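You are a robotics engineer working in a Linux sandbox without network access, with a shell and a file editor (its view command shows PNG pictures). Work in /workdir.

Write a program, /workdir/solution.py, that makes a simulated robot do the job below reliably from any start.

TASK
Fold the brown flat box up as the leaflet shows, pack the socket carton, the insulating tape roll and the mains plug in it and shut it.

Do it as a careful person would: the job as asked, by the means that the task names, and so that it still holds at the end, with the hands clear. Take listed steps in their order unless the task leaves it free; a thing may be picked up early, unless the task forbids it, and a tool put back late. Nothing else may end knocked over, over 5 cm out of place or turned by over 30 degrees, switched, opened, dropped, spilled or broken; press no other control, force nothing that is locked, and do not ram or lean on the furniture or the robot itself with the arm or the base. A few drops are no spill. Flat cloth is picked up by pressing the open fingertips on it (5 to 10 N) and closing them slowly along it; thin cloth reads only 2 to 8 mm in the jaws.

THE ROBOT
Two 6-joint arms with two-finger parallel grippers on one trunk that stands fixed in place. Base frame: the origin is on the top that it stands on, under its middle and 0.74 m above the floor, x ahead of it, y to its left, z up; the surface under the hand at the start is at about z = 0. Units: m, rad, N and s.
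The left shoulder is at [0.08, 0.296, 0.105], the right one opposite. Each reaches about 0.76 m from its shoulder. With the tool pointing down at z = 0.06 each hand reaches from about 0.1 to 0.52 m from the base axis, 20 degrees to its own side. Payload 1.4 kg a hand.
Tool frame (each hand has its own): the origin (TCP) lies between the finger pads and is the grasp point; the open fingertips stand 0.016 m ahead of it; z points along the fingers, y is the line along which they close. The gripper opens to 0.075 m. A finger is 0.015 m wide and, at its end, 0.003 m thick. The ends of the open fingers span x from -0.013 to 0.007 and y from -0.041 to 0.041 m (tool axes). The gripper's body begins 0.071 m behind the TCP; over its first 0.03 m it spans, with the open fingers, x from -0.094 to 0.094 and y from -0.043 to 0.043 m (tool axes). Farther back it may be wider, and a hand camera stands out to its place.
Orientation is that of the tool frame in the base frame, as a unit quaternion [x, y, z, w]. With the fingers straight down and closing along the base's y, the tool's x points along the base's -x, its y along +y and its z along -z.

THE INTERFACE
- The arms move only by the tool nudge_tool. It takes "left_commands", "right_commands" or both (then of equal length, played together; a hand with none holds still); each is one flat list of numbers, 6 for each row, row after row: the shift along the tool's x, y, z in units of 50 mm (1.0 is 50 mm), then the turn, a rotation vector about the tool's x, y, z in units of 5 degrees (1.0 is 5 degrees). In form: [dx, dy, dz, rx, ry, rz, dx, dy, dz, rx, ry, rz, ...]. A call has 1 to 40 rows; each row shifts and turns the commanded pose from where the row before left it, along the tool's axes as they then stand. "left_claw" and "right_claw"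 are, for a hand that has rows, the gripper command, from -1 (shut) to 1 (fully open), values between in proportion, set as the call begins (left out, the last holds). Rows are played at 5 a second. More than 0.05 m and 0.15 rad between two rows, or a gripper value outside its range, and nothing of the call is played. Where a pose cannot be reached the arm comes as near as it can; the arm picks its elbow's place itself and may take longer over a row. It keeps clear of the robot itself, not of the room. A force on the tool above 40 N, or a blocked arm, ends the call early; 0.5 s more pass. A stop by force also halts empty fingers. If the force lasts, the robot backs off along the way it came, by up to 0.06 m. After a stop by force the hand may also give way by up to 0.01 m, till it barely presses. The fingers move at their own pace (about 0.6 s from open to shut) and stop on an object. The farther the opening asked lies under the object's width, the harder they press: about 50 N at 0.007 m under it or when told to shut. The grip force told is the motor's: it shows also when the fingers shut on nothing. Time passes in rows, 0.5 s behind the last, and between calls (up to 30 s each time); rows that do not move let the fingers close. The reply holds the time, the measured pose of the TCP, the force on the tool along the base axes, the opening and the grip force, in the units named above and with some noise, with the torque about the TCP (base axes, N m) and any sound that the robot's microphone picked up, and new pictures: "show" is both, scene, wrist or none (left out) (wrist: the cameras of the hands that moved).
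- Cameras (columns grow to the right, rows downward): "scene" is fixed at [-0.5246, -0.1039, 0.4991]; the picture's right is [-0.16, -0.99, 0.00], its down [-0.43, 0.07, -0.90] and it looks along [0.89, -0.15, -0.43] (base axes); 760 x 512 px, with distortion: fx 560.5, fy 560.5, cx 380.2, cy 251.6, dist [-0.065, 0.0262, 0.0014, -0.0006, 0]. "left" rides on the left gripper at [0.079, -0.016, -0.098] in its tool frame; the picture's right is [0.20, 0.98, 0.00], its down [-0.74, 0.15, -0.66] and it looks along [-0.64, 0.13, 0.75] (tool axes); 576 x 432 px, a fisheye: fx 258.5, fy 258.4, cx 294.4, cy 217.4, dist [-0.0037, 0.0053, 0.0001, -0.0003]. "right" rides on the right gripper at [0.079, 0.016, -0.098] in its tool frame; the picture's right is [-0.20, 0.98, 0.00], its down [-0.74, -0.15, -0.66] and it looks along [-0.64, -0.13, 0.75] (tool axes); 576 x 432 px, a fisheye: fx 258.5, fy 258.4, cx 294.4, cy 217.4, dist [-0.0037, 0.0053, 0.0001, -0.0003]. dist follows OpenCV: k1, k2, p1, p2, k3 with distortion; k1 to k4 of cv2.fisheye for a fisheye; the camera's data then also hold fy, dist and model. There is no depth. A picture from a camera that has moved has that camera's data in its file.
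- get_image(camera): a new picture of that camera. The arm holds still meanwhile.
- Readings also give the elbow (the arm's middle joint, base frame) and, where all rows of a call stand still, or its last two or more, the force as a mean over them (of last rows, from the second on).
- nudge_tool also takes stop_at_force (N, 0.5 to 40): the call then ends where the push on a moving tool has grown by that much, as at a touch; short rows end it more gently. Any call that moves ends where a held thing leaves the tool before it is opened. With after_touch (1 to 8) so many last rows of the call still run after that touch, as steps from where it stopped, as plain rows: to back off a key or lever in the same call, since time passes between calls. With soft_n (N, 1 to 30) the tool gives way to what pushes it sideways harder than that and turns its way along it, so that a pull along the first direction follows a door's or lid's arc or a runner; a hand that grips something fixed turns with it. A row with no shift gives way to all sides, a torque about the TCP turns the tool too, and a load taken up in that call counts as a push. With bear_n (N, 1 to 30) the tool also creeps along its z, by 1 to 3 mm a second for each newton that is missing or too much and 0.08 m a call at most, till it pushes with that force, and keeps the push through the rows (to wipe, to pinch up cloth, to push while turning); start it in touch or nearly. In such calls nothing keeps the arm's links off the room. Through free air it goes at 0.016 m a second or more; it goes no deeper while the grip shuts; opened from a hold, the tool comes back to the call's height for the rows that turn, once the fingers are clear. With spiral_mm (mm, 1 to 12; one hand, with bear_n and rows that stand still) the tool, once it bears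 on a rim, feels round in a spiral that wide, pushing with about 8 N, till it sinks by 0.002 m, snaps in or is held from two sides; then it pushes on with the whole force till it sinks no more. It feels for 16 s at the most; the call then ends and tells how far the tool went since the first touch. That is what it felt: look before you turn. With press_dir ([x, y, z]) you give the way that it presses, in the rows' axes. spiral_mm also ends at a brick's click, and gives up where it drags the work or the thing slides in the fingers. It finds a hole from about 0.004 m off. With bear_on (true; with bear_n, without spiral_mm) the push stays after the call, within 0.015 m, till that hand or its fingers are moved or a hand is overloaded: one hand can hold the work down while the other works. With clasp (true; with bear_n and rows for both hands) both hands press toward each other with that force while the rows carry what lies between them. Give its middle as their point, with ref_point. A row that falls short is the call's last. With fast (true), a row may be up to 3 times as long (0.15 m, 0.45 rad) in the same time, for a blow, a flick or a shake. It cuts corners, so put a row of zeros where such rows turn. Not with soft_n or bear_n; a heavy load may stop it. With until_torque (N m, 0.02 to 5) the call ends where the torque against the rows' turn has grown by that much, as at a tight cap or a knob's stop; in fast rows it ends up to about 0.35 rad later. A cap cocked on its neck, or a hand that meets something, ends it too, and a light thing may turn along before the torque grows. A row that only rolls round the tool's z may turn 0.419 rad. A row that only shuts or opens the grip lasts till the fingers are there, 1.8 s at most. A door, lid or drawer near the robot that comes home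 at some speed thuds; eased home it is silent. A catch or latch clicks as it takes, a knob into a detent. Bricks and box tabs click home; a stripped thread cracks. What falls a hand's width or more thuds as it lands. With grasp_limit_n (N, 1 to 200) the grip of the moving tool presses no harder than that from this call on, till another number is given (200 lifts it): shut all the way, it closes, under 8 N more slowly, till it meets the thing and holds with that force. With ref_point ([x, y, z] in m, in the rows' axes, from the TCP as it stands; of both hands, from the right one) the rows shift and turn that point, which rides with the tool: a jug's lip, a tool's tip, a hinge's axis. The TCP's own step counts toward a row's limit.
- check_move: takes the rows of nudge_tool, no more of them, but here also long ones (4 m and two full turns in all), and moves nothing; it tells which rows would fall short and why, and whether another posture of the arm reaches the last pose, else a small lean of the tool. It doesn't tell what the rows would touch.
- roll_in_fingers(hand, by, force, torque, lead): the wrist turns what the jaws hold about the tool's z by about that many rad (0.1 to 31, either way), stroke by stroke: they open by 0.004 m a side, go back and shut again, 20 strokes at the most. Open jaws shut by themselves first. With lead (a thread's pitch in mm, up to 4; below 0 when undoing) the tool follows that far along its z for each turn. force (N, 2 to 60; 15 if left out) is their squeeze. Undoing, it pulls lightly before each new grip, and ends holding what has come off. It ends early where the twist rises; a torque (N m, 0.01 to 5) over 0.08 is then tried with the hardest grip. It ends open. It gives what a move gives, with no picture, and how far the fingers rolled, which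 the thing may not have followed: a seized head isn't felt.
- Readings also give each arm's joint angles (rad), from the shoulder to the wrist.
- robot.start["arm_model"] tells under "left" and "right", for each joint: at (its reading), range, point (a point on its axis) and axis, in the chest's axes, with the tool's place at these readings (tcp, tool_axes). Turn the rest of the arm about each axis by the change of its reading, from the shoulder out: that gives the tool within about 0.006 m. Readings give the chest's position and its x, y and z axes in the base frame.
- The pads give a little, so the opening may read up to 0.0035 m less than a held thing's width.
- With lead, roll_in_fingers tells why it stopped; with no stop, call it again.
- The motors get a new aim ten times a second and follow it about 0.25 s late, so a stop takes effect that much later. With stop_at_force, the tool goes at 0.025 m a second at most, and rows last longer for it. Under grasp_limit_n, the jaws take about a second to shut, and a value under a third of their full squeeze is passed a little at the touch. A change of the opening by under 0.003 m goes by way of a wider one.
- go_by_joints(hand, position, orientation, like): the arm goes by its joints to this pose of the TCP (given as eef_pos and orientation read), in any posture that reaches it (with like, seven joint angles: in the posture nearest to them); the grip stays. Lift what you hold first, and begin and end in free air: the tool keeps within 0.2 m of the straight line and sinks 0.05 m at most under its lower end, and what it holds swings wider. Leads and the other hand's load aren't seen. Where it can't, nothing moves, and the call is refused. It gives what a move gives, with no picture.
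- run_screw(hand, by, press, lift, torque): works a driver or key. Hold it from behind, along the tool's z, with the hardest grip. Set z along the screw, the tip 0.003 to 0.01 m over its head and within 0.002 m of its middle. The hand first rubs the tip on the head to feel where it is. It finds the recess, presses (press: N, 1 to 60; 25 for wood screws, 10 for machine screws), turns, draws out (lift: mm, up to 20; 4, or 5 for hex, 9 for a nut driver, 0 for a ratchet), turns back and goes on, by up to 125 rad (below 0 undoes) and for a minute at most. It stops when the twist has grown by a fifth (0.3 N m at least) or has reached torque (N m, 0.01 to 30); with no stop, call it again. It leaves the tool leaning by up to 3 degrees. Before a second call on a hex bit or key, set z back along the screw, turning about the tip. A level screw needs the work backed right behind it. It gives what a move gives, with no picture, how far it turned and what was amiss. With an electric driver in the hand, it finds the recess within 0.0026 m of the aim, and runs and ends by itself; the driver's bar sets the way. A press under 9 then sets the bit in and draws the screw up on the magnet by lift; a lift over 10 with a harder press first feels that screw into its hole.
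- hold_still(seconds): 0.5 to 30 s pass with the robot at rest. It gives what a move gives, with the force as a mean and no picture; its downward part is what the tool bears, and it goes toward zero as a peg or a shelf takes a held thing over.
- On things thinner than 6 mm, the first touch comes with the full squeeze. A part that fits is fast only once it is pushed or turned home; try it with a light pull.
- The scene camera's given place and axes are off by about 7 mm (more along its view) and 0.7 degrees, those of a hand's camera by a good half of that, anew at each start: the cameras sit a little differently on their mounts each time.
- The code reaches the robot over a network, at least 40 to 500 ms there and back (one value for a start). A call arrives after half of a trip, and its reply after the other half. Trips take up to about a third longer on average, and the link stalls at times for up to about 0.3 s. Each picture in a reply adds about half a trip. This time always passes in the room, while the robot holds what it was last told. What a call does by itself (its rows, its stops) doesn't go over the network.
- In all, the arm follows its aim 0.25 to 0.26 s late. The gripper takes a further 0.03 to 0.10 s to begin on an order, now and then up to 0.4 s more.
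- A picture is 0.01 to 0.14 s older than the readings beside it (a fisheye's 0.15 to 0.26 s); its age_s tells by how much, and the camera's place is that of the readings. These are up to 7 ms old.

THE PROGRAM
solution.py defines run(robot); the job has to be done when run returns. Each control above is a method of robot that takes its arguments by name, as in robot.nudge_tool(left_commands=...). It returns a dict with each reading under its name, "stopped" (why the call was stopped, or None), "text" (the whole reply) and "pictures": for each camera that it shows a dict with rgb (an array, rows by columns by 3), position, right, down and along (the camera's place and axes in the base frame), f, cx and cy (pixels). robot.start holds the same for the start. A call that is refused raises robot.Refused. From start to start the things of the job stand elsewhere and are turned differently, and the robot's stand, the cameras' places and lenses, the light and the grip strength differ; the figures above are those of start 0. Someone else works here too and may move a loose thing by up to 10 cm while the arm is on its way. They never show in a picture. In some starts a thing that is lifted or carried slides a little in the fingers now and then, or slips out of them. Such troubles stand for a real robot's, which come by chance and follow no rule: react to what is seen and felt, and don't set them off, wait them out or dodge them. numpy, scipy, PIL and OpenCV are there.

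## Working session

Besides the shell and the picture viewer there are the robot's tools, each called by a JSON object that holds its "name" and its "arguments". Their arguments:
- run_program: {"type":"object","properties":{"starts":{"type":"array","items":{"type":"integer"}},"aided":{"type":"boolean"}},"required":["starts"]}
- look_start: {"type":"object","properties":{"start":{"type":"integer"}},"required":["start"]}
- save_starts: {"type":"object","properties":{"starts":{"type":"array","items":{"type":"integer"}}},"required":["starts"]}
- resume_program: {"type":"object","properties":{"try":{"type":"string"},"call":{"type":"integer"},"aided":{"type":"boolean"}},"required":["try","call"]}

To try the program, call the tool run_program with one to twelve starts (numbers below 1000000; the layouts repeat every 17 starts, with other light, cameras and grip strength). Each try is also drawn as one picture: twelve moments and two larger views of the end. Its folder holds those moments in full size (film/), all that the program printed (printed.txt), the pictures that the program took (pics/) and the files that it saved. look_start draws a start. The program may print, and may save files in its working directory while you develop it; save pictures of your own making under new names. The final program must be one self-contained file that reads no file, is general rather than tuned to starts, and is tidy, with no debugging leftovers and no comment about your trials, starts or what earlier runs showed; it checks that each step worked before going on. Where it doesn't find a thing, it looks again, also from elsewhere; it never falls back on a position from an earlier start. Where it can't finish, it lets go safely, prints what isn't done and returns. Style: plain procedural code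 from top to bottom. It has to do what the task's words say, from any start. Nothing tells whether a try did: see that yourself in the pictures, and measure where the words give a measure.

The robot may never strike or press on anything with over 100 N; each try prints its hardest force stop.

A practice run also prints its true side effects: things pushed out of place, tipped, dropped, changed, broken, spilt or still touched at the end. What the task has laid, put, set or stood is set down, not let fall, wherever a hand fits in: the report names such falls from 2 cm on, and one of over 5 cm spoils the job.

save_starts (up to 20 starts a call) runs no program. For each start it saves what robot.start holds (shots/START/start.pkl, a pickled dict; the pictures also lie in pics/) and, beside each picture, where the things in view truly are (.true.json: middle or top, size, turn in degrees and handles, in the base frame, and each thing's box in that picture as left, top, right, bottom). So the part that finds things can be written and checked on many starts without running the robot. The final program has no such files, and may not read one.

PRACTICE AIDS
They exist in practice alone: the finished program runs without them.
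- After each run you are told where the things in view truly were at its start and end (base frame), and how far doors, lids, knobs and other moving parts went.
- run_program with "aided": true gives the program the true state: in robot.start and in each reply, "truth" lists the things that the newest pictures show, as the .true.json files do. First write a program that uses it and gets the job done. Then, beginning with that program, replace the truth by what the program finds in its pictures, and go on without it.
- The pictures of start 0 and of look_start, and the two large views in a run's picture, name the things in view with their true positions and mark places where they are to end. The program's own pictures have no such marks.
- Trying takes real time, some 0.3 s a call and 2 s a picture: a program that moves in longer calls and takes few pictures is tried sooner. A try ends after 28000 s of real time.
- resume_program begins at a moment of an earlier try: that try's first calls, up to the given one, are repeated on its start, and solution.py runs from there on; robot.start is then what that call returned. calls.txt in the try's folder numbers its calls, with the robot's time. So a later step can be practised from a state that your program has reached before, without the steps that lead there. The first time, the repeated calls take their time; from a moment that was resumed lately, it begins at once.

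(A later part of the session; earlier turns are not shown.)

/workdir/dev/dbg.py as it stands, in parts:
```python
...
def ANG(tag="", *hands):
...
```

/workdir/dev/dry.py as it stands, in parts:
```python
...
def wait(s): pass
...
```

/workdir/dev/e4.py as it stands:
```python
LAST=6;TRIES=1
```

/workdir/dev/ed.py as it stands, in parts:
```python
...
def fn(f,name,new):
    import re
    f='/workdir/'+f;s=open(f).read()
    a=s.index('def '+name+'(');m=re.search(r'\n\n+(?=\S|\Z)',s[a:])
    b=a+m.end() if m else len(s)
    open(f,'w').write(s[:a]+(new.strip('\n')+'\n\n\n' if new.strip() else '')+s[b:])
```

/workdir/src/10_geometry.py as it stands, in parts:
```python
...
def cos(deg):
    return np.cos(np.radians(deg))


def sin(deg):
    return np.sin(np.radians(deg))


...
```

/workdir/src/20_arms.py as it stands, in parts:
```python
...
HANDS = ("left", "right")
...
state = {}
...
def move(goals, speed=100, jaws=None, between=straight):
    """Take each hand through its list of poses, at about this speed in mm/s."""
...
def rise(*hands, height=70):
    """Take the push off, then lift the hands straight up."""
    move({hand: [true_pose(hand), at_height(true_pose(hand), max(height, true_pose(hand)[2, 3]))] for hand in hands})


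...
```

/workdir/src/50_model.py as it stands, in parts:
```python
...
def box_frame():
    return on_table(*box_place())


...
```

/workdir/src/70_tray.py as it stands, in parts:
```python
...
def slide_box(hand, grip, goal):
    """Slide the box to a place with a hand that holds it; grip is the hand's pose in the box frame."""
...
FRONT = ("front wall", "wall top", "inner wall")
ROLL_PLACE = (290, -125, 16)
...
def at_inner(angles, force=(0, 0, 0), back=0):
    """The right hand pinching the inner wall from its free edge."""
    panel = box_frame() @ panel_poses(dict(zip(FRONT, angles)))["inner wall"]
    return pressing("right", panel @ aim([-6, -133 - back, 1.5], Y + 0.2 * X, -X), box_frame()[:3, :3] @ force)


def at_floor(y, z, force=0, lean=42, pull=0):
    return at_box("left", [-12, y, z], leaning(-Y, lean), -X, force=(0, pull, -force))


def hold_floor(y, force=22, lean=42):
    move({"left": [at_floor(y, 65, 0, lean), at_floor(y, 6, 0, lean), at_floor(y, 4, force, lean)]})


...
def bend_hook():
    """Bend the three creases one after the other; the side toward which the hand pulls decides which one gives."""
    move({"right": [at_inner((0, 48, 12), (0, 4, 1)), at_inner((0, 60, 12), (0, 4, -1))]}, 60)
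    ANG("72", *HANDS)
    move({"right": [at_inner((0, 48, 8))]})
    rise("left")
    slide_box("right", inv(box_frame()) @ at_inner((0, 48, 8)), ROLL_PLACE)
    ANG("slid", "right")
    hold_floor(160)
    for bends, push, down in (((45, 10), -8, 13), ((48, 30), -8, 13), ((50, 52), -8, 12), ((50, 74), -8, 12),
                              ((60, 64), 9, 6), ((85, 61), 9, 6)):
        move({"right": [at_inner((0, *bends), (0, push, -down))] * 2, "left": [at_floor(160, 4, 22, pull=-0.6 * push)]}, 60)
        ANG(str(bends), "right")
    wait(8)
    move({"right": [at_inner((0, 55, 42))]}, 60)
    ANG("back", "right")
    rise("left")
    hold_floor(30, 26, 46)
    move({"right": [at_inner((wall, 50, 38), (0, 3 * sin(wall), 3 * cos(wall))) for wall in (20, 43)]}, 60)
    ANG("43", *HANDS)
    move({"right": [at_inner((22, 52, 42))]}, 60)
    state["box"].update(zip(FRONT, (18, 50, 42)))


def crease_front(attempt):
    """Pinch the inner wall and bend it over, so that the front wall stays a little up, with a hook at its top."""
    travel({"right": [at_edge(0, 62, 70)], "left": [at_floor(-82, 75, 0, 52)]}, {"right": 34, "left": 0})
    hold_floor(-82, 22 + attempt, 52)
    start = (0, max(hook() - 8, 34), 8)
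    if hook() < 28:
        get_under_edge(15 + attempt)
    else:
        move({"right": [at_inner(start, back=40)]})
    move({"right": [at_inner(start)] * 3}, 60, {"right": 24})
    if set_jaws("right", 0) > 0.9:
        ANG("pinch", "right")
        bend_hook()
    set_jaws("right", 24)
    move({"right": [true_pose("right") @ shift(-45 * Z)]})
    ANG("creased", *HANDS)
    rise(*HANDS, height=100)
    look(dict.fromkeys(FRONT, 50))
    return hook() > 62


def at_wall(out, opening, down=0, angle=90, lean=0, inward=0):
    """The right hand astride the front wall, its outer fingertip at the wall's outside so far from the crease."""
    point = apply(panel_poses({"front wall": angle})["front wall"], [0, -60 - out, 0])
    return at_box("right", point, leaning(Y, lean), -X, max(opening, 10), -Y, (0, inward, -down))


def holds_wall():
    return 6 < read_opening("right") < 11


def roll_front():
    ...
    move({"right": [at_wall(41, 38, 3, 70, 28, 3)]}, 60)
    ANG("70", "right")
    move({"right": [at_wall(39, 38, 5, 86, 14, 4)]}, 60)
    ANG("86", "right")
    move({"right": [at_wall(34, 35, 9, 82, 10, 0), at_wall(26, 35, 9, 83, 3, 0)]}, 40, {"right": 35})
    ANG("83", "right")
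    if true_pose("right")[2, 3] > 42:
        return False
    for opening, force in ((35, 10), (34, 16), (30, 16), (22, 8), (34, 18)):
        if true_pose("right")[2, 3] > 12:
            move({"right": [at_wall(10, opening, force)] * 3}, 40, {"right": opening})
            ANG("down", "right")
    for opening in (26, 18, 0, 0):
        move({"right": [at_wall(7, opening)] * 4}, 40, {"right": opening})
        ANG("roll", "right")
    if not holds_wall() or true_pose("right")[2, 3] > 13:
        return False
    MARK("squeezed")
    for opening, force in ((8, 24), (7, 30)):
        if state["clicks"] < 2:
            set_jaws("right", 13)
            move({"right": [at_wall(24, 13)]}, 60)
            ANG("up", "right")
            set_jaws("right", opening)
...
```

```bash
cd /workdir && ./lg 066 | cut -c1-170; ls runs | tail -8; nproc
```

```text
== 066_start7
MARK crease_front(0,) 217 t 448.4
221 push l[-9 -82 -0.1] F[-3 6 21] o0.0 r[-11 -148 19.0] F[1 -12 1] o34.4 | Ls=79 Rs=82 Lf=85 Rf=84 Lb=91 Rb=93  
222 lift r[-12 -122 64.7] F[3 -3 -2] o33.8 | wt=8  
225 push l[-10 -83 -0.1] F[-5 5 20] o0.0 r[-11 -137 26.2] F[-1 1 0] o34.2 | wt=14 iw=3  
226 lift r[-9 -126 51.8] F[2 -4 -4] o34.1 | wt=43 iw=12  
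229 under r[-9 -128 25.9] F[3 -5 -3] o34.2 | wt=19 iw=2  
231 pinch r[-6 -128 18.5] F[1 -1 0] o2.1 | wt=32 iw=9  
232 72 l[-10 -83 -0.1] F[-4 4 20] o0.0 r[-6 -115 27.3] F[-1 -5 -1] o2.1 | wt=59 iw=12  
   ~ 235 brown flat box [0.276, -0.037, 0.002] -> [0.281, -0.117, 0.002] 
236 slid r[-6 -122 27.5] F[3 -1 -0] o2.1 | fw=4 wt=43 iw=7  
238 (45, 10) r[-6 -129 21.6] F[3 6 9] o2.1 | fw=-0 iw=11  
239 (48, 30) r[-6 -121 26.2] F[2 4 13] o2.1 | wt=49 iw=28  
240 (50, 52) r[-5 -111 27.1] F[1 4 11] o2.0 | iw=53  
241 (50, 74) r[-6 -103 23.3] F[-2 4 11] o2.0 | wt=39 iw=84  
242 (60, 64) r[-7 -97 23.4] F[-1 -11 1] o2.0 | wt=50 iw=74  
243 (85, 61) r[-8 -90 22.2] F[-0 -10 3] o2.0 | fw=4 wt=64 iw=78  
245 back r[-5 -110 28.9] F[3 1 -0] o2.0 | fw=1 wt=44 iw=52  
   ! 248 [('stopped', 'stopped in row 6 (right hand): the arm was blocked (forearm on the other arm); the commanded pose is now the measured one'), ('stopped in row 6 (ri
248 43 l[-14 25 9.3] F[-2 2 1] o0.0 r[-6 -89 55.4] F[-0 -1 -0] o2.0 | fw=25 wt=46 iw=54 bw=2 off [ 3. -0. -1.] tilt 3
251 creased l[-12 27 5.6] F[-1 2 2] o0.0 r[-11 -73 78.4] F[3 4 -0] o24.1 | fw=16 wt=37 iw=42 bw=0 off [1. 6. 0.] 
260 fit [ 292.2 -120.5   15.5] err [ 0.2 -1.8 -0.3] fw=13(16) wt=50(37) iw=34(42)
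MARK lock_front(0,) 260 t 529.2
263 22 r[-1 -91 31.7] F[-2 -3 1] o41.9 | Lf=92 Rf=90 fw=31 wt=58 iw=65 off [ 4. -6.  0.] 
264 55 r[-1 -76 41.3] F[7 -8 -1] o38.3 | Lf=99 Rf=92 fw=49 wt=52 iw=63 off [ 4. -6.  0.] 
265 70 r[-0 -66 43.2] F[4 -6 2] o38.4 | Ls=82 Lf=113 Rf=105 fw=64 wt=50 off [ 4. -6.  0.] 
266 86 r[-0 -49 41.7] F[-5 -4 1] o38.3 | Lf=93 Rf=93 fw=89 wt=46 iw=56 off [ 4. -6.  0.] 
267 83 r[-2 -52 22.1] F[-1 -2 3] o35.2 | Ls=86 Rs=86 Lf=89 Rf=89 fw=87 wt=60 iw=76 off [ 4. -6.  0.] 
268 down r[-5 -54 2.7] F[5 2 3] o37.7 | wt=58 iw=84 off [ 4. -6.  0.] 
269 roll r[-5 -55 2.6] F[2 0 -2] o31.2 | fw=89 wt=16 iw=123 off [ 5. -8. -1.] 
270 roll r[-5 -57 2.6] F[1 1 -2] o31.0 |  off [ 6. -9. -1.] 
271 roll r[-5 -59 2.5] F[3 2 -2] o30.9 | wt=14 iw=125 off [  6. -11.  -1.] 
272 roll r[-5 -59 2.5] F[3 3 -1] o31.0 |  off [  6. -11.  -1.] 
279 fit [ 298.4 -133.4   15. ] err [-0.5 -1.7  0.2] fw=51(50) wt=56(27) iw=42(71)
MARK lock_front(1,) 279 t 564.1
062_start4
062_start5
062_start6
062_start7
063_start7
064_start7
065_start7
066_start7
2
```

```bash
cd /workdir && for s in 4 6 7; do echo "== $s"; ./sec 062_start$s 'fold_front' 150 | head -75; done
```

```text
== 4
MARK fold_front(0,) 396 t 717.6
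399 push r[-3 -146 19.4] F[-1 -10 3] o34.2 | Rs=82  
400 lift r[-3 -121 64.9] F[0 -0 0] o34.3 | wt=11  
404 68 r[1 -73 78.7] F[5 -5 -1] o33.9 | Rf=84 fw=65 wt=20 iw=4  
405 rel r[-2 -177 27.1] F[4 -4 -3] o34.1 | Rf=83 fw=23 wt=11 iw=2  
MARK raised 405 t 742.9
408 (25, 8) l[-12 -79 11.2] F[1 1 11] o0.1 r[-2 -125 49.8] F[-4 -0 -3] o0.1 | wt=25 iw=8 off [2. 3. 0.] 
409 (45, 13) l[-12 -78 11.9] F[0 3 9] o0.1 r[-2 -113 56.7] F[-5 -2 -2] o0.1 | fw=26 wt=36 iw=13 off [2. 3. 0.] 
410 (65, 18) l[-12 -78 12.7] F[-0 3 9] o0.1 r[-1 -101 52.5] F[-1 -7 0] o0.1 | fw=28 wt=49 off [2. 3. 0.] 
411 (84, 25) l[-12 -78 12.6] F[-0 2 8] o0.1 r[-1 -84 48.1] F[-3 -3 0] o0.1 | wt=83 off [2. 3. 0.] 
413 creased l[-11 -63 23.2] F[2 -3 -1] o0.1 r[1 -129 47.8] F[3 -1 1] o0.1 | wt=48 iw=3  
MARK creased 414 t 763.0
416 55 r[-2 -72 46.0] F[2 -3 -0] o37.8 | Rs=81 Rf=84 fw=67 wt=68 iw=5  
417 70 r[-2 -60 47.5] F[-6 -5 -0] o37.8 | Lf=95 Rf=94 fw=82  
418 86 r[-3 -51 47.4] F[-6 -11 4] o37.8 | Ls=83 Rs=83 Lf=108 Rf=106 fw=92 wt=66 iw=9  
419 83 r[-2 -51 37.5] F[1 -2 16] o34.8 | Ls=92 Rs=92 Lf=104 Rf=103 wt=89 iw=14  
420 down r[-2 -51 36.7] F[2 -5 23] o34.5 | iw=18  
421 down r[-3 -53 32.5] F[1 -4 26] o34.5 | Lf=102 Rf=102 wt=87 iw=22  
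422 down r[-3 -51 32.6] F[2 -4 26] o30.3 | iw=27  
423 down r[-1 -49 33.9] F[2 -1 21] o24.6 | Lf=99 Rf=99 wt=84 iw=36  
424 down r[-4 -50 -0.3] F[-1 -0 12] o33.8 | Lf=91 Rf=91 fw=90 wt=98 iw=53  
   ! 425 [('stopped', 'stopped in row 7 (right hand): the held thing left the tool; the commanded pose is now the measured one'), ('stopped in row 7 (
425 roll r[-4 -51 5.7] F[-0 -1 0] o26.8 | Ls=88 Rs=88 Lf=89 fw=88 wt=82 iw=74 off [3. 1. 0.] 
   ! 426 [('stopped', 'stopped in row 4 (right hand): the held thing left the tool; the commanded pose is now the measured one'), ('stopped in row 4 (
426 roll r[-3 -52 6.3] F[-1 -0 -0] o18.1 | wt=78 iw=90 off [4. 2. 0.] 
427 roll r[-1 -57 6.6] F[-0 2 -1] o8.6 | fw=90 wt=72 iw=109 off [6. 3. 0.] 
428 roll r[-1 -57 6.6] F[2 1 -0] o8.6 |  off [6. 3. 0.] 
431 open r[-1 -58 5.6] F[1 1 1] o24.3 |  off [6. 1. 0.] 
439 press r[-3 -52 46.4] F[1 -1 19] o0.0 |  off [6. 1. 0.] 
443 press r[34 -47 44.3] F[1 -2 18] o0.0 | iw=107 off [6. 1. 0.] 
447 press r[-43 -50 46.4] F[1 -1 18] o0.0 |  off [6. 1. 0.] 
451 press r[-4 -54 46.3] F[1 0 18] o0.0 |  off [6. 1. 0.] 
461 fit [286.3 -37.1   0.2] err [-1.5 -1.7 -0.5] fw=92(90) wt=67(70) iw=79(107)
MARK fold_front(1,) 461 t 830.4
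MARK raised 462 t 836.4
MARK creased 463 t 839.1
467 press r[-3 -51 45.8] F[2 0 20] o0.0 | iw=105 off [1. 9. 0.] 
471 press r[36 -47 45.9] F[2 -2 21] o0.0 |  off [1. 9. 0.] 
475 press r[-42 -49 46.2] F[2 -0 19] o0.0 |  off [1. 9. 0.] 
479 press r[-4 -54 45.8] F[-1 -3 18] o0.0 |  off [1. 9. 0.] 
487 fit [286.6 -30.4   0.7] err [-1.1 -1.9  0. ] fw=93(89) wt=71(71) iw=71(104)
MARK fold_front(2,) 487 t 873.9
MARK raised 488 t 879.8
MARK creased 489 t 882.6
493 press r[-2 -46 43.9] F[3 1 18] o0.1 | Ls=90 Rs=90 fw=56 wt=55 iw=67 off [-0.  8. -0.] 
497 press r[37 -42 43.8] F[1 -1 19] o0.1 | wt=53 iw=69 off [-0.  8. -0.] 
501 press r[-42 -45 44.2] F[1 -1 16] o0.1 |  off [-0.  9. -0.] 
505 press r[-3 -51 43.9] F[-0 -1 18] o0.1 | fw=54 wt=56 iw=67 off [-0.  9. -0.] 
513 fit [285.9 -24.2   0.6] err [-0.7 -2.7 -0.1] fw=53(51) wt=63(53) iw=48(61)
MARK fold_front(3,) 513 t 917.5
MARK raised 514 t 923.5
MARK creased 515 t 926.4
517 55 r[-1 -71 43.1] F[-1 -0 -2] o38.1 | Ls=84 Rs=85 Lf=87 Rf=84 fw=52 wt=53 iw=61 off [1. 3. 0.] 
518 70 r[-2 -61 42.7] F[4 -0 -1] o38.0 | Lf=90 Rf=86 fw=63 wt=51 iw=60 off [1. 3. 0.] 
519 86 r[-2 -48 41.0] F[-4 -6 -0] o38.0 | Ls=86 Lf=107 Rf=100 fw=80 wt=49 off [1. 3. 0.] 
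520 83 r[-2 -51 14.0] F[-1 -1 0] o35.2 | Ls=89 Rs=89 Lf=89 Rf=89 fw=86 wt=66 iw=83 off [1. 3. 0.] 
521 down r[-2 -51 0.7] F[-0 -2 4] o34.9 | wt=71 off [1. 3. 0.] 
   ! 522 [('stopped', 'stopped in row 5 (right hand): the held thing left the tool; the commanded pose is now the measured one'), ('stopped in row 5 (
522 roll r[-1 -49 2.1] F[0 0 0] o26.6 | iw=87  
523 roll r[-1 -53 5.2] F[-4 -3 0] o21.4 | fw=88 iw=92  
524 roll r[-1 -58 5.2] F[2 1 -0] o8.4 | iw=109  
525 roll r[-1 -58 5.2] F[1 2 -0] o8.4 | fw=90  
528 open r[-0 -59 4.7] F[-0 -0 0] o24.4 | wt=74 iw=105  
   ! 536 [('heard', 'click, click')]
536 press r[-3 -53 45.0] F[4 -1 18] o0.0 | wt=84 iw=94  
546 fit [286.2 -25.7   0.8] err [-0.5 -1.2  0.1] 
== 6
MARK fold_front(0,) 566 t 1105.1
569 push r[-3 -147 18.3] F[-3 -6 3] o34.2 | Rs=82  
570 lift r[-2 -125 62.4] F[2 -9 -3] o34.2 | wt=45 iw=17  
574 68 r[2 -74 80.5] F[5 -4 -2] o34.3 | fw=59 wt=32 iw=8  
575 rel r[-1 -179 26.9] F[1 2 -2] o34.0 | fw=20 wt=17 iw=3  
MARK raised 575 t 1132.3
578 (25, 8) l[-13 -79 8.1] F[0 0 8] o0.0 r[-1 -126 49.4] F[2 -3 -2] o0.0 | wt=31 iw=8  
579 (45, 13) l[-14 -79 8.9] F[0 3 8] o0.0 r[-0 -113 56.4] F[0 -3 -2] o0.0 | fw=24 wt=42 iw=12  
580 (65, 18) l[-14 -79 9.4] F[-0 2 9] o0.0 r[-1 -99 55.7] F[2 -5 1] o0.0 | wt=58 iw=14  
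581 (84, 25) l[-14 -79 9.4] F[-0 2 6] o0.0 r[-1 -82 50.0] F[-4 -2 1] o0.0 | wt=86  
583 creased l[-13 -63 23.2] F[3 -3 0] o0.0 r[2 -131 45.9] F[-2 2 1] o0.0 | fw=25 wt=50 iw=5  
MARK creased 584 t 1153.8
586 55 r[-0 -73 45.1] F[3 -4 2] o37.6 | fw=61 wt=75 iw=7  
587 70 r[-1 -61 47.3] F[-3 -3 2] o37.6 | Lf=96 Rf=90 fw=74  
588 86 r[-2 -46 45.7] F[-5 -7 2] o37.8 | Ls=83 Rs=85 Lf=116 Rf=109 fw=92 wt=72  
589 83 r[-1 -47 39.3] F[3 -2 17] o34.8 | Ls=92 Rs=90 Lf=110 Rf=101 fw=89 wt=89 iw=12  
590 down r[-1 -47 38.7] F[2 -5 24] o34.6 | iw=14  
591 down r[-3 -49 34.5] F[2 -4 28] o34.5 | wt=86 iw=16  
592 down r[-3 -47 34.1] F[3 -2 27] o31.0 | Lf=108  
593 down r[-1 -47 37.9] F[2 -2 24] o27.3 | Rs=88 Rf=93 wt=82 iw=25  
594 down r[-3 -48 31.7] F[-0 -4 28] o33.8 | Lf=105 wt=80 iw=30  
595 roll r[-1 -46 35.6] F[-2 -4 15] o27.9 | Lf=102 wt=78 iw=38  
   ! 596 [('stopped', 'stopped in row 4 (right hand): the held thing left the tool; the commanded pose is now the measured one'), ('stopped in row 4 (
596 roll r[-2 -51 25.2] F[1 0 3] o31.6 | Ls=89 Lf=89 Rf=89 fw=87 wt=85 iw=50 off [ 1. -3.  0.] 
597 roll r[-0 -52 24.4] F[1 -0 12] o15.5 | fw=89 wt=91 iw=70 off [1. 4. 0.] 
598 roll r[-0 -52 24.4] F[2 1 12] o15.4 |  off [1. 4. 0.] 
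609 fit [283.4 -34.5   0.5] err [-0.5 -1.7 -0.3] fw=53(51) wt=65(54) iw=28(37)
MARK fold_front(1,) 609 t 1191.8
MARK raised 610 t 1198.4
MARK creased 611 t 1201.4
613 55 r[-2 -69 45.7] F[3 -3 -0] o37.9 | Ls=82 Rs=82 Lf=86 Rf=83 fw=60 wt=56 iw=38  
614 70 r[-2 -57 45.9] F[-5 -3 -2] o37.9 | Rf=87 fw=70 wt=60  
615 86 r[-3 -44 43.3] F[-4 -7 1] o38.3 | Ls=84 Rs=84 Lf=105 Rf=104 fw=87 wt=58  
616 83 r[-2 -46 16.1] F[-5 -4 -0] o35.1 | Ls=89 Rs=89 Lf=89 Rf=89 wt=80 iw=61  
617 down r[-2 -45 1.0] F[-0 -2 4] o35.1 | wt=83  
   ! 618 [('stopped', 'stopped in row 5 (right hand): the held thing left the tool; the commanded pose is now the measured one'), ('stopped in row 5 (
618 roll r[-2 -49 1.4] F[-0 -0 0] o26.1 | fw=88 wt=90 iw=68  
   ! 619 [('stopped', 'stopped in row 4 (right hand): the held thing left the tool; the commanded pose is now the measured one'), ('stopped in row 4 (
619 roll r[-0 -52 5.5] F[1 1 1] o21.6 | wt=78 iw=85  
620 roll r[-2 -59 5.3] F[-3 -1 -2] o8.3 | fw=90 wt=72 iw=108  
621 roll r[-2 -59 5.4] F[1 1 -1] o8.3 |   
624 open r[-2 -59 5.0] F[1 1 0] o24.2 | wt=74 iw=104  
   ! 632 [('heard', 'click, click')]
632 press r[-3 -53 45.6] F[1 -1 17] o0.2 | wt=85 iw=94  
642 fit [282.3 -35.3  -0.3] err [-1.7 -0.5 -0.1] 
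== 7
MARK fold_front(0,) 217 t 447.9
220 push r[-3 -147 20.8] F[1 -11 1] o34.5 | Rs=82  
221 lift r[-1 -120 68.8] F[-2 4 1] o34.3 | wt=7  
225 68 r[-1 -72 78.4] F[3 -4 0] o33.8 | fw=68 wt=14 iw=3  
226 rel r[-2 -177 27.6] F[-2 4 -0] o34.0 | fw=23 wt=8 iw=0  
MARK raised 226 t 473.6
229 (25, 8) l[-11 -78 12.3] F[1 2 10] o0.0 r[-3 -125 50.8] F[1 -3 -2] o0.1 | fw=27 wt=20 iw=7  
230 (45, 13) l[-11 -78 13.9] F[-1 4 10] o0.0 r[-1 -112 57.3] F[1 -7 -1] o0.1 | fw=33 wt=28 iw=11  
231 (65, 18) l[-11 -77 14.7] F[1 5 10] o0.0 r[-1 -104 47.5] F[4 -10 -1] o0.1 | fw=36 wt=29  
232 (84, 25) l[-11 -77 14.7] F[0 5 10] o0.0 r[-2 -101 34.9] F[5 -10 1] o0.1 | wt=27 iw=7  
234 creased l[-12 -60 23.9] F[3 -3 -1] o0.0 r[-1 -131 46.1] F[6 -3 0] o0.1 | fw=32 wt=12 iw=2  
MARK creased 235 t 493.8
237 55 r[-1 -73 45.3] F[-1 -4 -0] o38.2 | Lf=94 Rf=94 fw=91 wt=17  
238 70 r[-2 -68 48.4] F[-0 -6 5] o37.9 | Ls=76 Rs=80 Lf=124 Rf=137 fw=96 wt=26 iw=6  
239 86 r[-2 -59 49.1] F[-3 -10 4] o37.3 | Ls=69 Rs=70 Lf=150 Rf=152 fw=105 wt=33 iw=8  
240 83 r[-2 -53 38.2] F[-0 -4 12] o34.3 | Ls=64 Rs=64 Lf=165 Rf=165 fw=109 wt=84 iw=5  
241 down r[-1 -43 14.1] F[-1 -1 9] o35.1 | Lf=171 Rf=171 fw=107 wt=116 iw=8  
   ! 242 [('stopped', 'stopped in row 3 (right hand): the held thing left the tool; the commanded pose is now the measured one'), ('stopped in row 3 (
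242 down r[-3 -41 17.9] F[4 3 3] o42.3 | Lf=162 Rf=162 fw=85 wt=124 iw=6 off [ 1.  4. -1.] 
   ! 243 [('stopped', 'stopped in row 2 (right hand): the held thing left the tool; the commanded pose is now the measured one'), ('stopped in row 2 (
243 down r[-3 -42 17.8] F[-6 -2 -0] o30.6 | Lf=164 Rf=164 wt=132 off [-0.  9.  0.] 
244 down r[-2 -48 12.3] F[-1 -0 8] o24.7 | fw=88 wt=140 off [-1.  4.  0.] 
245 down r[-3 -53 1.1] F[1 -1 12] o34.1 | fw=85 wt=138 off [-1. -4.  0.] 
246 roll r[-1 -51 6.4] F[1 0 2] o27.8 | wt=143 iw=9 bw=2  tilt 2
247 roll r[-0 -50 13.7] F[0 -2 6] o23.9 | Lf=160 Rf=160 fw=78 iw=14 bw=7  tilt 7
248 roll r[-0 -51 13.3] F[0 0 5] o23.9 |   tilt 6
249 roll r[-0 -51 13.4] F[0 -0 5] o23.8 | wt=141 iw=16  tilt 6
260 fit [283.  -37.8   1.1] err [-1.3 -2.1 -0.7] fw=63(60) wt=88(84) iw=-2(4)
MARK fold_front(1,) 260 t 527.2
MARK raised 261 t 532.8
MARK creased 262 t 535.6
264 55 r[-1 -69 44.9] F[-0 -2 -4] o38.1 | Ls=66 Rs=66 Lf=97 Rf=97 fw=60 wt=84 iw=4 bw=0  
265 70 r[-2 -57 46.5] F[-3 -4 -1] o38.1 | Ls=70 Rs=70 Lf=116 Rf=116 fw=75 wt=82  
266 86 r[-2 -42 43.7] F[-5 -5 0] o37.9 | Ls=83 Rs=83 Lf=142 Rf=143 fw=93 wt=80  
267 83 r[-1 -42 44.4] F[-2 -5 16] o34.8 | Ls=85 Rs=85 Lf=144 Rf=145  
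274 fit [283.6 -38.5   1.1] err [-0.7 -1.8  0.3] fw=61(60) wt=89(84) iw=-3(4)
MARK fold_front(2,) 274 t 552.8
MARK raised 275 t 558.6
MARK creased 276 t 561.5
278 55 r[-2 -69 45.9] F[1 -0 -1] o38.2 | Ls=82 Rs=82 Lf=97 Rf=97 fw=60 wt=84  
279 70 r[-3 -57 46.3] F[-3 -1 -0] o38.2 | fw=72 wt=88  
280 86 r[-3 -42 42.9] F[-1 -3 2] o38.2 | Ls=88 Rs=87 Lf=118 Rf=119 fw=90 wt=85  
281 83 r[-2 -45 40.7] F[-0 -4 14] o36.1 | Ls=92 Rs=92 Lf=115 Rf=116 fw=87 wt=93 iw=6  
282 down r[-2 -45 39.4] F[-0 -7 24] o35.9 |   
283 down r[-4 -47 36.2] F[1 -4 28] o35.4 | iw=8  
284 down r[-4 -47 36.1] F[1 -3 29] o34.9 | wt=91  
285 down r[-2 -47 40.6] F[3 -3 24] o30.5 | iw=10  
286 down r[-4 -50 36.2] F[1 -6 30] o33.2 |   
287 roll r[-2 -47 41.5] F[-0 -3 20] o30.0 | Lf=114 Rf=114  
288 roll r[-2 -48 41.6] F[1 -4 20] o27.5 |   
289 roll r[-2 -50 41.9] F[0 -4 20] o24.7 |   
290 roll r[-2 -50 41.9] F[-0 -4 19] o24.5 |   
297 fit [284.1 -38.9   1.1] err [-1.2 -1.2  0.3] fw=63(60) wt=88(84) iw=-2(4)
MARK fold_front(3,) 297 t 593.0
MARK raised 298 t 598.7
MARK creased 299 t 601.6
301 55 r[-2 -69 45.5] F[-3 -1 -1] o38.1 | Ls=82 Rs=82 Lf=97 Rf=97 fw=60 wt=84 iw=4  
302 70 r[-2 -56 46.1] F[-2 -3 -0] o38.1 | fw=72 wt=87  
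303 86 r[-3 -42 43.1] F[-2 -3 2] o38.1 | Ls=87 Rs=87 Lf=118 Rf=119 fw=90 wt=84  
304 83 r[-2 -44 40.9] F[-2 -4 15] o35.1 | Ls=92 Rs=92 wt=91  
305 down r[-3 -44 39.9] F[2 -6 24] o34.8 | iw=6  
306 down r[-4 -45 36.0] F[0 -5 29] o33.8 |   
307 down r[-4 -45 35.9] F[0 -3 29] o33.6 | wt=89 iw=8  
308 down r[-3 -45 40.7] F[2 -4 24] o29.9 | Lf=116 Rf=117  
309 down r[-5 -48 36.2] F[-1 -7 30] o33.7 |   
310 roll r[-2 -45 41.5] F[3 -2 20] o29.7 |   
311 roll r[-2 -47 41.6] F[1 -5 20] o25.5 | iw=10  
312 roll r[-2 -48 41.7] F[1 -4 21] o23.0 |   
313 roll r[-2 -49 41.7] F[1 -5 20] o23.0 | Rf=115  
320 fit [284.1 -39.4   1.1] err [-1.2 -0.7  0.3] fw=61(60) wt=92(84) iw=-4(4)
MARK fold_front(4,) 320 t 632.6
MARK raised 321 t 638.4
MARK creased 322 t 641.3
324 55 r[-3 -69 45.1] F[2 -0 -4] o37.9 | Ls=82 Rs=82 Lf=97 Rf=97 fw=60 wt=84 iw=4  
325 70 r[-4 -56 46.2] F[0 -2 0] o37.9 | fw=71 wt=88  
```

```bash
cd /workdir && cat dev/ed.py && cd dev && python3 - <<'EOF'
from ed import *
f='70_tray.py'
import re
s=open('/workdir/src/70_tray.py').read()
old=s[s.index("    for bends, push, down in (((45, 10)"):s.index("def crease_front")]
new='''    for bends, push, down in (((68, 12), 6, 6), ((94, 12), 6, 6), ((58, 12), -8, 13), ((56, 30), -8, 13), ((56, 58), -8, 12)):
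        move({"right": [at_inner((0, *bends), (0, push, -down))] * 2, "left": [at_floor(160, 4, 22, pull=-0.6 * push)]}, 60)
        ANG(str(bends), "right")
    wait(5)
    move({"right": [at_inner((0, 52, 34))]}, 60)
    ANG("back", "right")
    rise("left")
    hold_floor(30, 26, 50)
    move({"right": [at_inner((wall, 44, 26), (0, 3 * sin(wall), 3 * cos(wall))) for wall in (20, 38)]}, 60)
    ANG("38", *HANDS)
    move({"right": [at_inner((20, 50, 34))]}, 60)
    state["box"].update(zip(FRONT, (18, 52, 36)))


'''
s=s.replace(old,new)
old=s[s.index("    for opening, force in ((35, 10), (34, 16)"):s.index("    if not holds_wall() or true_pose")]
new='''    for out, opening, force in ((25, 29, 8), (20, 23, 8), (10, 18, 6), (7, 13, 0), (7, 0, 0), (7, 0, 0)):
        move({"right": [at_wall(out, opening, force)] * 3}, 40, {"right": opening})
        ANG("roll", "right")
'''
s=s.replace(old,new)
s=s.replace('''    move({"left": [at_floor(y, 65, 0, lean), at_floor(y, 6, 0, lean), at_floor(y, 4, force, lean)]})
''','''    move({"left": [at_floor(y, 65, 0, lean), at_floor(y, 6, 0, lean)]})
    ANG("touch", "left")
    move({"left": [at_floor(y, 4, force, lean)]})
    ANG("held", "left")
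''')
open('/workdir/src/70_tray.py','w').write(s)
EOF
cd /workdir && ./mk dev/e4.py runs/062_start7/m217.pkl
```

```text
def rep(f,a,b,n=1):
    f='/workdir/'+f;s=open(f).read()
    assert s.count(a)>=1,('missing',a[:60])
    assert n==0 or s.count(a)==n,('count',s.count(a),a[:60])
    open(f,'w').write(s.replace(a,b))
def fn(f,name,new):
    import re
    f='/workdir/'+f;s=open(f).read()
    a=s.index('def '+name+'(');m=re.search(r'\n\n+(?=\S|\Z)',s[a:])
    b=a+m.end() if m else len(s)
    open(f,'w').write(s[:a]+(new.strip('\n')+'\n\n\n' if new.strip() else '')+s[b:])
```

{"name": "resume_program", "arguments": {"try": "062_start7", "call": 217, "aided": true}}

```text
start 7: the program ran to its end; ended at 524 s after 41 calls; force stops 0; side effects: none; picture: runs/067_start7/film.png
truly, at the start (base frame, m): brown flat box middle [0.168, -0.098, 0.002], turned 78.0 degrees; socket carton middle [0.299, -0.312, 0.013], turned 133.0 degrees; brown flat box inside top [0.166, -0.097, 0.003], turned 78.0 degrees; insulating tape roll middle [0.193, 0.096, 0.009], turned -62.0 degrees; mains plug middle [0.187, 0.22, 0.01], turned 124.0 degrees; brown flat box left front ear middle [0.23, -0.227, 0.002], turned to -0.0 degrees (shut 90.0, open 0.0); brown flat box inner wall middle [0.301, -0.125, 0.002], turned to 0.0 degrees (shut 90.0, open 0.0); brown flat box wall top middle [0.276, -0.12, 0.002], turned to 0.0 degrees (shut 90.0, open 0.0); brown flat box front wall middle [0.251, -0.115, 0.002], turned to 0.0 degrees (shut 90.0, open 0.0); brown flat box left side middle [0.145, -0.21, 0.002], turned to -0.0 degrees (shut 90.0, open 0.0); brown flat box right front ear middle [0.276, -0.003, 0.002], turned to 0.0 degrees (shut 90.0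, open 0.0); brown flat box right side middle [0.191, 0.014, 0.002], turned to -0.0 degrees (shut 90.0, open 0.0); brown flat box left back ear middle [0.063, -0.193, 0.002], turned to 0.0 degrees (shut 90.0, open 0.0); brown flat box back wall middle [0.085, -0.081, 0.002], turned to -0.0 degrees (shut 90.0, open 0.0); brown flat box right back ear middle [0.109, 0.031, 0.002], turned to 0.0 degrees (shut 90.0, open 0.0); brown flat box left lid wing middle [-0.015, -0.166, 0.002], turned to 0.0 degrees (shut 90.0, open 0.0)
truly, at the end (base frame, m): brown flat box middle [0.283, -0.125, 0.002], turned 17.0 degrees; socket carton middle [0.212, -0.334, 0.013], turned -139.0 degrees; brown flat box inside top [0.282, -0.123, 0.003], turned 17.0 degrees; insulating tape roll middle [0.301, 0.335, 0.009], turned -43.0 degrees; mains plug middle [0.205, 0.339, 0.01], turned 141.0 degrees; brown flat box left front ear middle [0.235, -0.202, 0.029], turned to 85.0 degrees (shut 90.0, open 0.0); brown flat box left side middle [0.191, -0.152, 0.024], turned to 79.2 degrees (shut 90.0, open 0.0); brown flat box left back ear middle [0.198, -0.09, 0.028], turned to 91.2 degrees (shut 90.0, open 0.0); brown flat box lid middle [0.236, 0.032, 0.002], turned to 0.0 degrees (shut 90.0, open 0.0); brown flat box inner wall middle [0.315, -0.235, 0.039], turned to 1.3 degrees (shut 90.0, open 0.0); brown flat box back wall middle [0.259, -0.044, 0.002], turned to 0.0 degrees (shut 90.0, open 0.0); brown flat box left lid wing middle [0.136, 0.005, 0.002], turned to 0.3 degrees (shut 90.0, open 0.0); brown flat box front wall middle [0.306, -0.205, 0.007], turned to 13.3 degrees (shut 90.0, open 0.0); brown flat box wall top middle [0.313, -0.227, 0.015], turned to 56.6 degrees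 (shut 90.0, open 0.0); brown flat box right back ear middle [0.333, -0.051, 0.027], turned to 93.2 degrees (shut 90.0, open 0.0); brown flat box right front ear middle [0.364, -0.164, 0.028], turned to 84.4 degrees (shut 90.0, open 0.0)
truly, parts that move: brown flat box left front ear turns from 90 (shut) to 0 (open) degrees: -0 at the start, -0 to 85.1 on the way, 85 at the end; brown flat box inner wall turns from 90 (shut) to 0 (open) degrees: 0 at the start, -1.6 to 13.3 on the way, 1.3 at the end; brown flat box wall top turns from 90 (shut) to 0 (open) degrees: 0 at the start, 0 to 98.6 on the way, 56.6 at the end; brown flat box front wall turns from 90 (shut) to 0 (open) degrees: 0 at the start, -0.3 to 35.3 on the way, 13.3 at the end; brown flat box left side turns from 90 (shut) to 0 (open) degrees: -0 at the start, -0 to 79.2 on the way, 79.2 at the end; brown flat box right front ear turns from 90 (shut) to 0 (open) degrees: 0 at the start, 0 to 84.4 on the way, 84.4 at the end; brown flat box right side turns from 90 (shut) to 0 (open) degrees: -0 at the start, -0 to 81.7 on the way, 81.5 at the end; brown flat box left back ear turns from 90 (shut) to 0 (open) degrees: 0 at the start, 0 to 91.3 on the way, 91.2 at the end
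```

```bash
cd /workdir && ./lg | cut -c1-150
```

```text
== 067_start7
MARK crease_front(0,) 217 t 448.4
219 touch l[-10 -85 8.7] F[-1 0 2] o0.0 | Ls=79 Rs=82 Lf=85 Rf=84 Lb=91 Rb=93  
220 held l[-10 -82 -0.7] F[-4 8 22] o0.0 |   
222 push l[-10 -82 0.1] F[-5 7 21] o0.0 r[-13 -147 20.2] F[-1 -9 -0] o34.1 |   
223 lift r[-10 -123 64.9] F[1 -3 -0] o34.1 | wt=7 iw=-2  
226 push l[-10 -82 0.1] F[-4 7 22] o0.0 r[-10 -138 26.9] F[0 -3 -3] o33.8 | wt=13 iw=3  
227 lift r[-9 -128 50.5] F[-0 -3 -6] o34.3 | wt=40 iw=12  
230 under r[-9 -127 24.2] F[2 -3 -2] o34.0 | wt=18 iw=2  
232 pinch r[-4 -128 18.8] F[-0 -2 -0] o2.1 | wt=31 iw=11  
233 72 l[-10 -83 -0.2] F[-5 5 20] o0.0 r[-5 -115 27.8] F[-5 -5 -2] o2.1 | wt=59 iw=12  
   ~ 236 brown flat box [0.275, -0.034, 0.002] -> [0.279, -0.115, 0.002] 
237 slid r[-6 -123 27.6] F[-1 1 -1] o2.1 | fw=4 wt=43 iw=7  
238 touch l[-13 161 7.8] F[-0 -0 4] o0.0 |   
239 held l[-11 165 -1.9] F[-1 10 26] o0.0 |   
240 (68, 12) r[-4 -110 29.2] F[2 -6 7] o2.1 | fw=-0 wt=68 iw=11  
241 (94, 12) r[-5 -96 28.9] F[-2 -5 7] o2.1 | wt=95 iw=10  
242 (58, 12) r[-5 -121 26.3] F[2 7 10] o2.2 | wt=61  
243 (56, 30) r[-5 -114 29.0] F[-3 4 14] o2.2 | wt=72 iw=12  
244 (56, 58) r[-5 -99 28.4] F[-6 5 14] o1.8 | wt=98 iw=13  
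246 back r[-4 -111 30.4] F[6 2 4] o1.8 | wt=80 iw=5  
248 touch l[-13 28 9.1] F[-2 4 2] o0.0 |   
249 held l[-11 34 -5.2] F[-1 11 25] o0.0 |   
250 38 l[-11 32 -4.9] F[-3 8 22] o0.0 r[-5 -92 55.8] F[-4 -3 -5] o1.8 | fw=35 wt=69 iw=3 off [ 2. -3.  0.] 
253 creased l[-11 31 -5.2] F[-2 7 22] o0.0 r[-13 -93 84.5] F[2 -1 -1] o24.4 | fw=13 wt=57 iw=1 off [ 3. -4.  1.] 
258 fit [ 291.2 -128.8   16.2] err [-1.8 -1.  -0.6] fw=14(13) wt=45(57) iw=16(1)
MARK crease_front(1,) 258 t 523.9
```

```bash
cd /workdir/dev && python3 - <<'EOF'
from ed import *
fn('src/70_tray.py','bend_hook','''
def bend_hook():
    """Bend the three creases one after the other; the side toward which the hand pulls decides which one gives."""
    move({"right": [at_inner((0, *bends), (0, -5, -15)) for bends in ((32, 10), (32, 10), (28, 44))]}, 60)
    ANG("72", *HANDS)
    move({"right": [at_inner((0, 24, 26))]})
    rise("left")
    slide_box("right", inv(box_frame()) @ at_inner((0, 24, 26)), ROLL_PLACE)
    ANG("slid", "right")
    hold_floor(160)
    for bends, push, down in (((26, 30), -6, 13), ((28, 58), -6, 13), ((42, 46), 9, 4), ((65, 48), 9, 5), ((92, 48), 9, 6)):
        move({"right": [at_inner((0, *bends), (0, push, -down))] * 2, "left": [at_floor(160, 4, 22, pull=-0.6 * push)]}, 60)
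        ANG(str(bends), "right")
    wait(5)
    move({"right": [at_inner((0, 52, 34))]}, 60)
    ANG("back", "right")
    rise("left")
    hold_floor(30, 26, 50)
    move({"right": [at_inner((wall, 44, 26), (0, 3 * sin(wall), 3 * cos(wall))) for wall in (20, 41)]}, 60)
    ANG("41", *HANDS)
    move({"right": [at_inner((20, 50, 34))]}, 60)
    state["box"].update(zip(FRONT, (18, 52, 36)))
''')
EOF
cd /workdir && ./mk dev/e4.py runs/062_start7/m217.pkl
```

```text
(no output)
```

{"name": "resume_program", "arguments": {"try": "062_start7", "call": 217, "aided": true}}

```text
start 7: the program ran to its end; ended at 563 s after 62 calls; force stops 0; side effects: none; picture: runs/068_start7/film.png
truly, at the start (base frame, m): brown flat box middle [0.168, -0.098, 0.002], turned 78.0 degrees; socket carton middle [0.299, -0.312, 0.013], turned 133.0 degrees; brown flat box inside top [0.166, -0.097, 0.003], turned 78.0 degrees; insulating tape roll middle [0.193, 0.096, 0.009], turned -62.0 degrees; mains plug middle [0.187, 0.22, 0.01], turned 124.0 degrees; brown flat box left front ear middle [0.23, -0.227, 0.002], turned to -0.0 degrees (shut 90.0, open 0.0); brown flat box inner wall middle [0.301, -0.125, 0.002], turned to 0.0 degrees (shut 90.0, open 0.0); brown flat box wall top middle [0.276, -0.12, 0.002], turned to 0.0 degrees (shut 90.0, open 0.0); brown flat box front wall middle [0.251, -0.115, 0.002], turned to 0.0 degrees (shut 90.0, open 0.0); brown flat box left side middle [0.145, -0.21, 0.002], turned to -0.0 degrees (shut 90.0, open 0.0); brown flat box right front ear middle [0.276, -0.003, 0.002], turned to 0.0 degrees (shut 90.0, open 0.0); brown flat box right side middle [0.191, 0.014, 0.002], turned to -0.0 degrees (shut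 90.0, open 0.0); brown flat box left back ear middle [0.063, -0.193, 0.002], turned to 0.0 degrees (shut 90.0, open 0.0); brown flat box back wall middle [0.085, -0.081, 0.002], turned to -0.0 degrees (shut 90.0, open 0.0); brown flat box right back ear middle [0.109, 0.031, 0.002], turned to 0.0 degrees (shut 90.0, open 0.0); brown flat box left lid wing middle [-0.015, -0.166, 0.002], turned to 0.0 degrees (shut 90.0, open 0.0)
truly, at the end (base frame, m): brown flat box middle [0.285, -0.135, 0.002], turned 16.0 degrees; socket carton middle [0.212, -0.334, 0.013], turned -139.0 degrees; brown flat box inside top [0.285, -0.134, 0.003], turned 16.0 degrees; insulating tape roll middle [0.301, 0.335, 0.009], turned -43.0 degrees; mains plug middle [0.205, 0.339, 0.01], turned 141.0 degrees; brown flat box inner wall middle [0.306, -0.204, 0.056], turned to 68.1 degrees (shut 90.0, open 0.0); brown flat box left front ear middle [0.239, -0.212, 0.028], turned to 85.2 degrees (shut 90.0, open 0.0); brown flat box left side middle [0.195, -0.162, 0.024], turned to 82.0 degrees (shut 90.0, open 0.0); brown flat box wall top middle [0.311, -0.222, 0.041], turned to 26.7 degrees (shut 90.0, open 0.0); brown flat box left back ear middle [0.202, -0.1, 0.027], turned to 91.2 degrees (shut 90.0, open 0.0); brown flat box lid middle [0.239, 0.021, 0.002], turned to -0.3 degrees (shut 90.0, open 0.0); brown flat box front wall middle [0.307, -0.208, 0.019], turned to 52.0 degrees (shut 90.0, open 0.0); brown flat box back wall middle [0.262, -0.055, 0.002], turned to 0.2 degrees (shut 90.0, open 0.0); brown flat box left lid wing middle [0.139, -0.006, 0.002], turned to 0.2 degrees (shut 90.0, open 0.0); brown flat box right back ear middle [0.336, -0.061, 0.027], turned to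 93.1 degrees (shut 90.0, open 0.0); brown flat box right front ear middle [0.367, -0.175, 0.028], turned to 84.5 degrees (shut 90.0, open 0.0)
truly, parts that move: brown flat box left front ear turns from 90 (shut) to 0 (open) degrees: -0 at the start, -0 to 120 on the way, 85.2 at the end; brown flat box inner wall turns from 90 (shut) to 0 (open) degrees: 0 at the start, -1.6 to 126.5 on the way, 68.1 at the end; brown flat box wall top turns from 90 (shut) to 0 (open) degrees: 0 at the start, 0 to 84.5 on the way, 26.7 at the end; brown flat box front wall turns from 90 (shut) to 0 (open) degrees: 0 at the start, -0.2 to 91.6 on the way, 52 at the end; brown flat box left side turns from 90 (shut) to 0 (open) degrees: -0 at the start, -0 to 92.3 on the way, 82 at the end; brown flat box right front ear turns from 90 (shut) to 0 (open) degrees: 0 at the start, 0 to 115.3 on the way, 84.5 at the end; brown flat box right side turns from 90 (shut) to 0 (open) degrees: -0 at the start, -0 to 92.1 on the way, 81.7 at the end; brown flat box left back ear turns from 90 (shut) to 0 (open) degrees: 0 at the start, 0 to 91.3 on the way, 91.2 at the end
```

```bash
cd /workdir && ./lg | cut -c1-150 | tail -n +8
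```

```text
227 lift r[-9 -128 51.0] F[-0 -6 -8] o34.3 | wt=40 iw=12  
230 under r[-9 -128 24.7] F[2 -4 -2] o34.2 | wt=19 iw=1  
232 pinch r[-5 -127 18.2] F[1 -3 1] o1.8 | wt=32 iw=10  
233 72 l[-9 -83 -0.2] F[-3 4 21] o0.0 r[-5 -121 22.1] F[-0 -0 15] o1.8 | wt=28 iw=42  
   ~ 236 brown flat box [0.276, -0.037, 0.002] -> [0.28, -0.116, 0.002] 
237 slid r[-6 -126 23.7] F[-1 2 0] o1.8 | fw=3 wt=22 iw=24  
238 touch l[-13 161 8.0] F[0 -0 1] o0.0 |   
239 held l[-12 164 -1.8] F[-0 9 26] o0.0 |   
240 (26, 30) r[-6 -130 19.5] F[4 2 9] o1.8 | fw=-0 iw=32  
241 (28, 58) r[-5 -119 24.3] F[-1 3 13] o1.8 | wt=26 iw=60  
242 (42, 46) r[-5 -112 26.0] F[3 -10 4] o1.8 | wt=32 iw=56  
243 (65, 48) r[-6 -101 25.9] F[-0 -10 3] o1.8 | wt=48 iw=64  
244 (92, 48) r[-7 -90 24.0] F[1 -10 3] o1.8 | fw=4 wt=79 iw=57  
246 back r[-5 -114 28.7] F[4 -1 3] o1.8 | fw=0 wt=51 iw=35 off [ 0. -3.  0.] 
248 touch l[-12 29 8.9] F[1 0 3] o0.0 |  off [ 0. -3.  0.] 
249 held l[-12 33 -5.3] F[-1 11 25] o0.0 |  off [ 1. -4.  0.] 
250 41 l[-12 31 -5.0] F[-2 8 23] o0.0 r[-5 -92 58.2] F[-6 -7 -5] o1.8 | fw=42 wt=44 iw=26 off [ 2. -6.  1.] 
253 creased l[-11 31 -5.1] F[-2 8 21] o0.0 r[-15 -94 84.5] F[1 -0 -3] o24.0 | fw=17 wt=47 iw=33 off [ 2. -7.  1.] 
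258 fit [ 291.3 -133.6   16.3] err [-0.6 -0.9 -0.5] fw=20(17) wt=38(47) iw=44(33)
MARK lock_front(0,) 258 t 526.3
260 touch l[-12 32 9.7] F[-1 1 3] o0.0 |   
261 held l[-9 32 -3.6] F[-1 6 22] o0.0 |  off [ 4. -3. -0.] 
262 22 r[-2 -92 31.2] F[5 -9 1] o41.7 | Lf=88 fw=30 wt=74 iw=45 off [ 4. -3. -0.] 
263 55 r[-2 -78 40.5] F[4 -7 -2] o38.2 | Lf=96 Rf=91 fw=45 wt=69 off [ 4. -3. -0.] 
264 70 r[-2 -65 43.8] F[-3 -6 -0] o38.3 | Ls=81 Lf=109 Rf=103 fw=63 wt=65 off [ 4. -3. -0.] 
265 86 r[-1 -50 42.9] F[1 -5 2] o38.3 | Ls=87 Rs=86 Lf=120 Rf=114 fw=84 wt=60 iw=42 off [ 4. -3. -0.] 
266 83 r[-1 -48 39.8] F[-1 -3 14] o35.5 | Ls=92 Rs=90 Rf=115 fw=92 iw=44 off [ 4. -4. -0.] 
267 roll r[-1 -49 39.8] F[0 -4 16] o32.1 | Lf=117 Rf=113 wt=51 iw=58 off [ 4. -4. -0.] 
268 roll r[-1 -51 39.5] F[3 -3 20] o27.9 | Lf=114 Rf=110 wt=37 iw=78 off [ 4. -4. -0.] 
269 roll r[-1 -53 38.6] F[3 -1 25] o24.2 | Lf=110 Rf=108 wt=25 iw=94 off [ 4. -4. -0.] 
270 roll r[-0 -55 39.4] F[1 -1 22] o20.5 | Lf=105 Rf=104 wt=11 iw=112 off [ 4. -4. -0.] 
271 roll r[-0 -56 39.3] F[2 -1 22] o17.9 | Rs=92 Lf=101 Rf=101 wt=0 iw=126 off [ 4. -4. -0.] 
272 roll r[-0 -56 39.3] F[2 -1 21] o17.5 |  off [ 4. -4. -0.] 
279 fit [ 294.9 -140.1   16.4] err [-0.1 -2.3  0.6] fw=49(52) wt=64(27) iw=32(68)
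MARK lock_front(1,) 279 t 562.2
```

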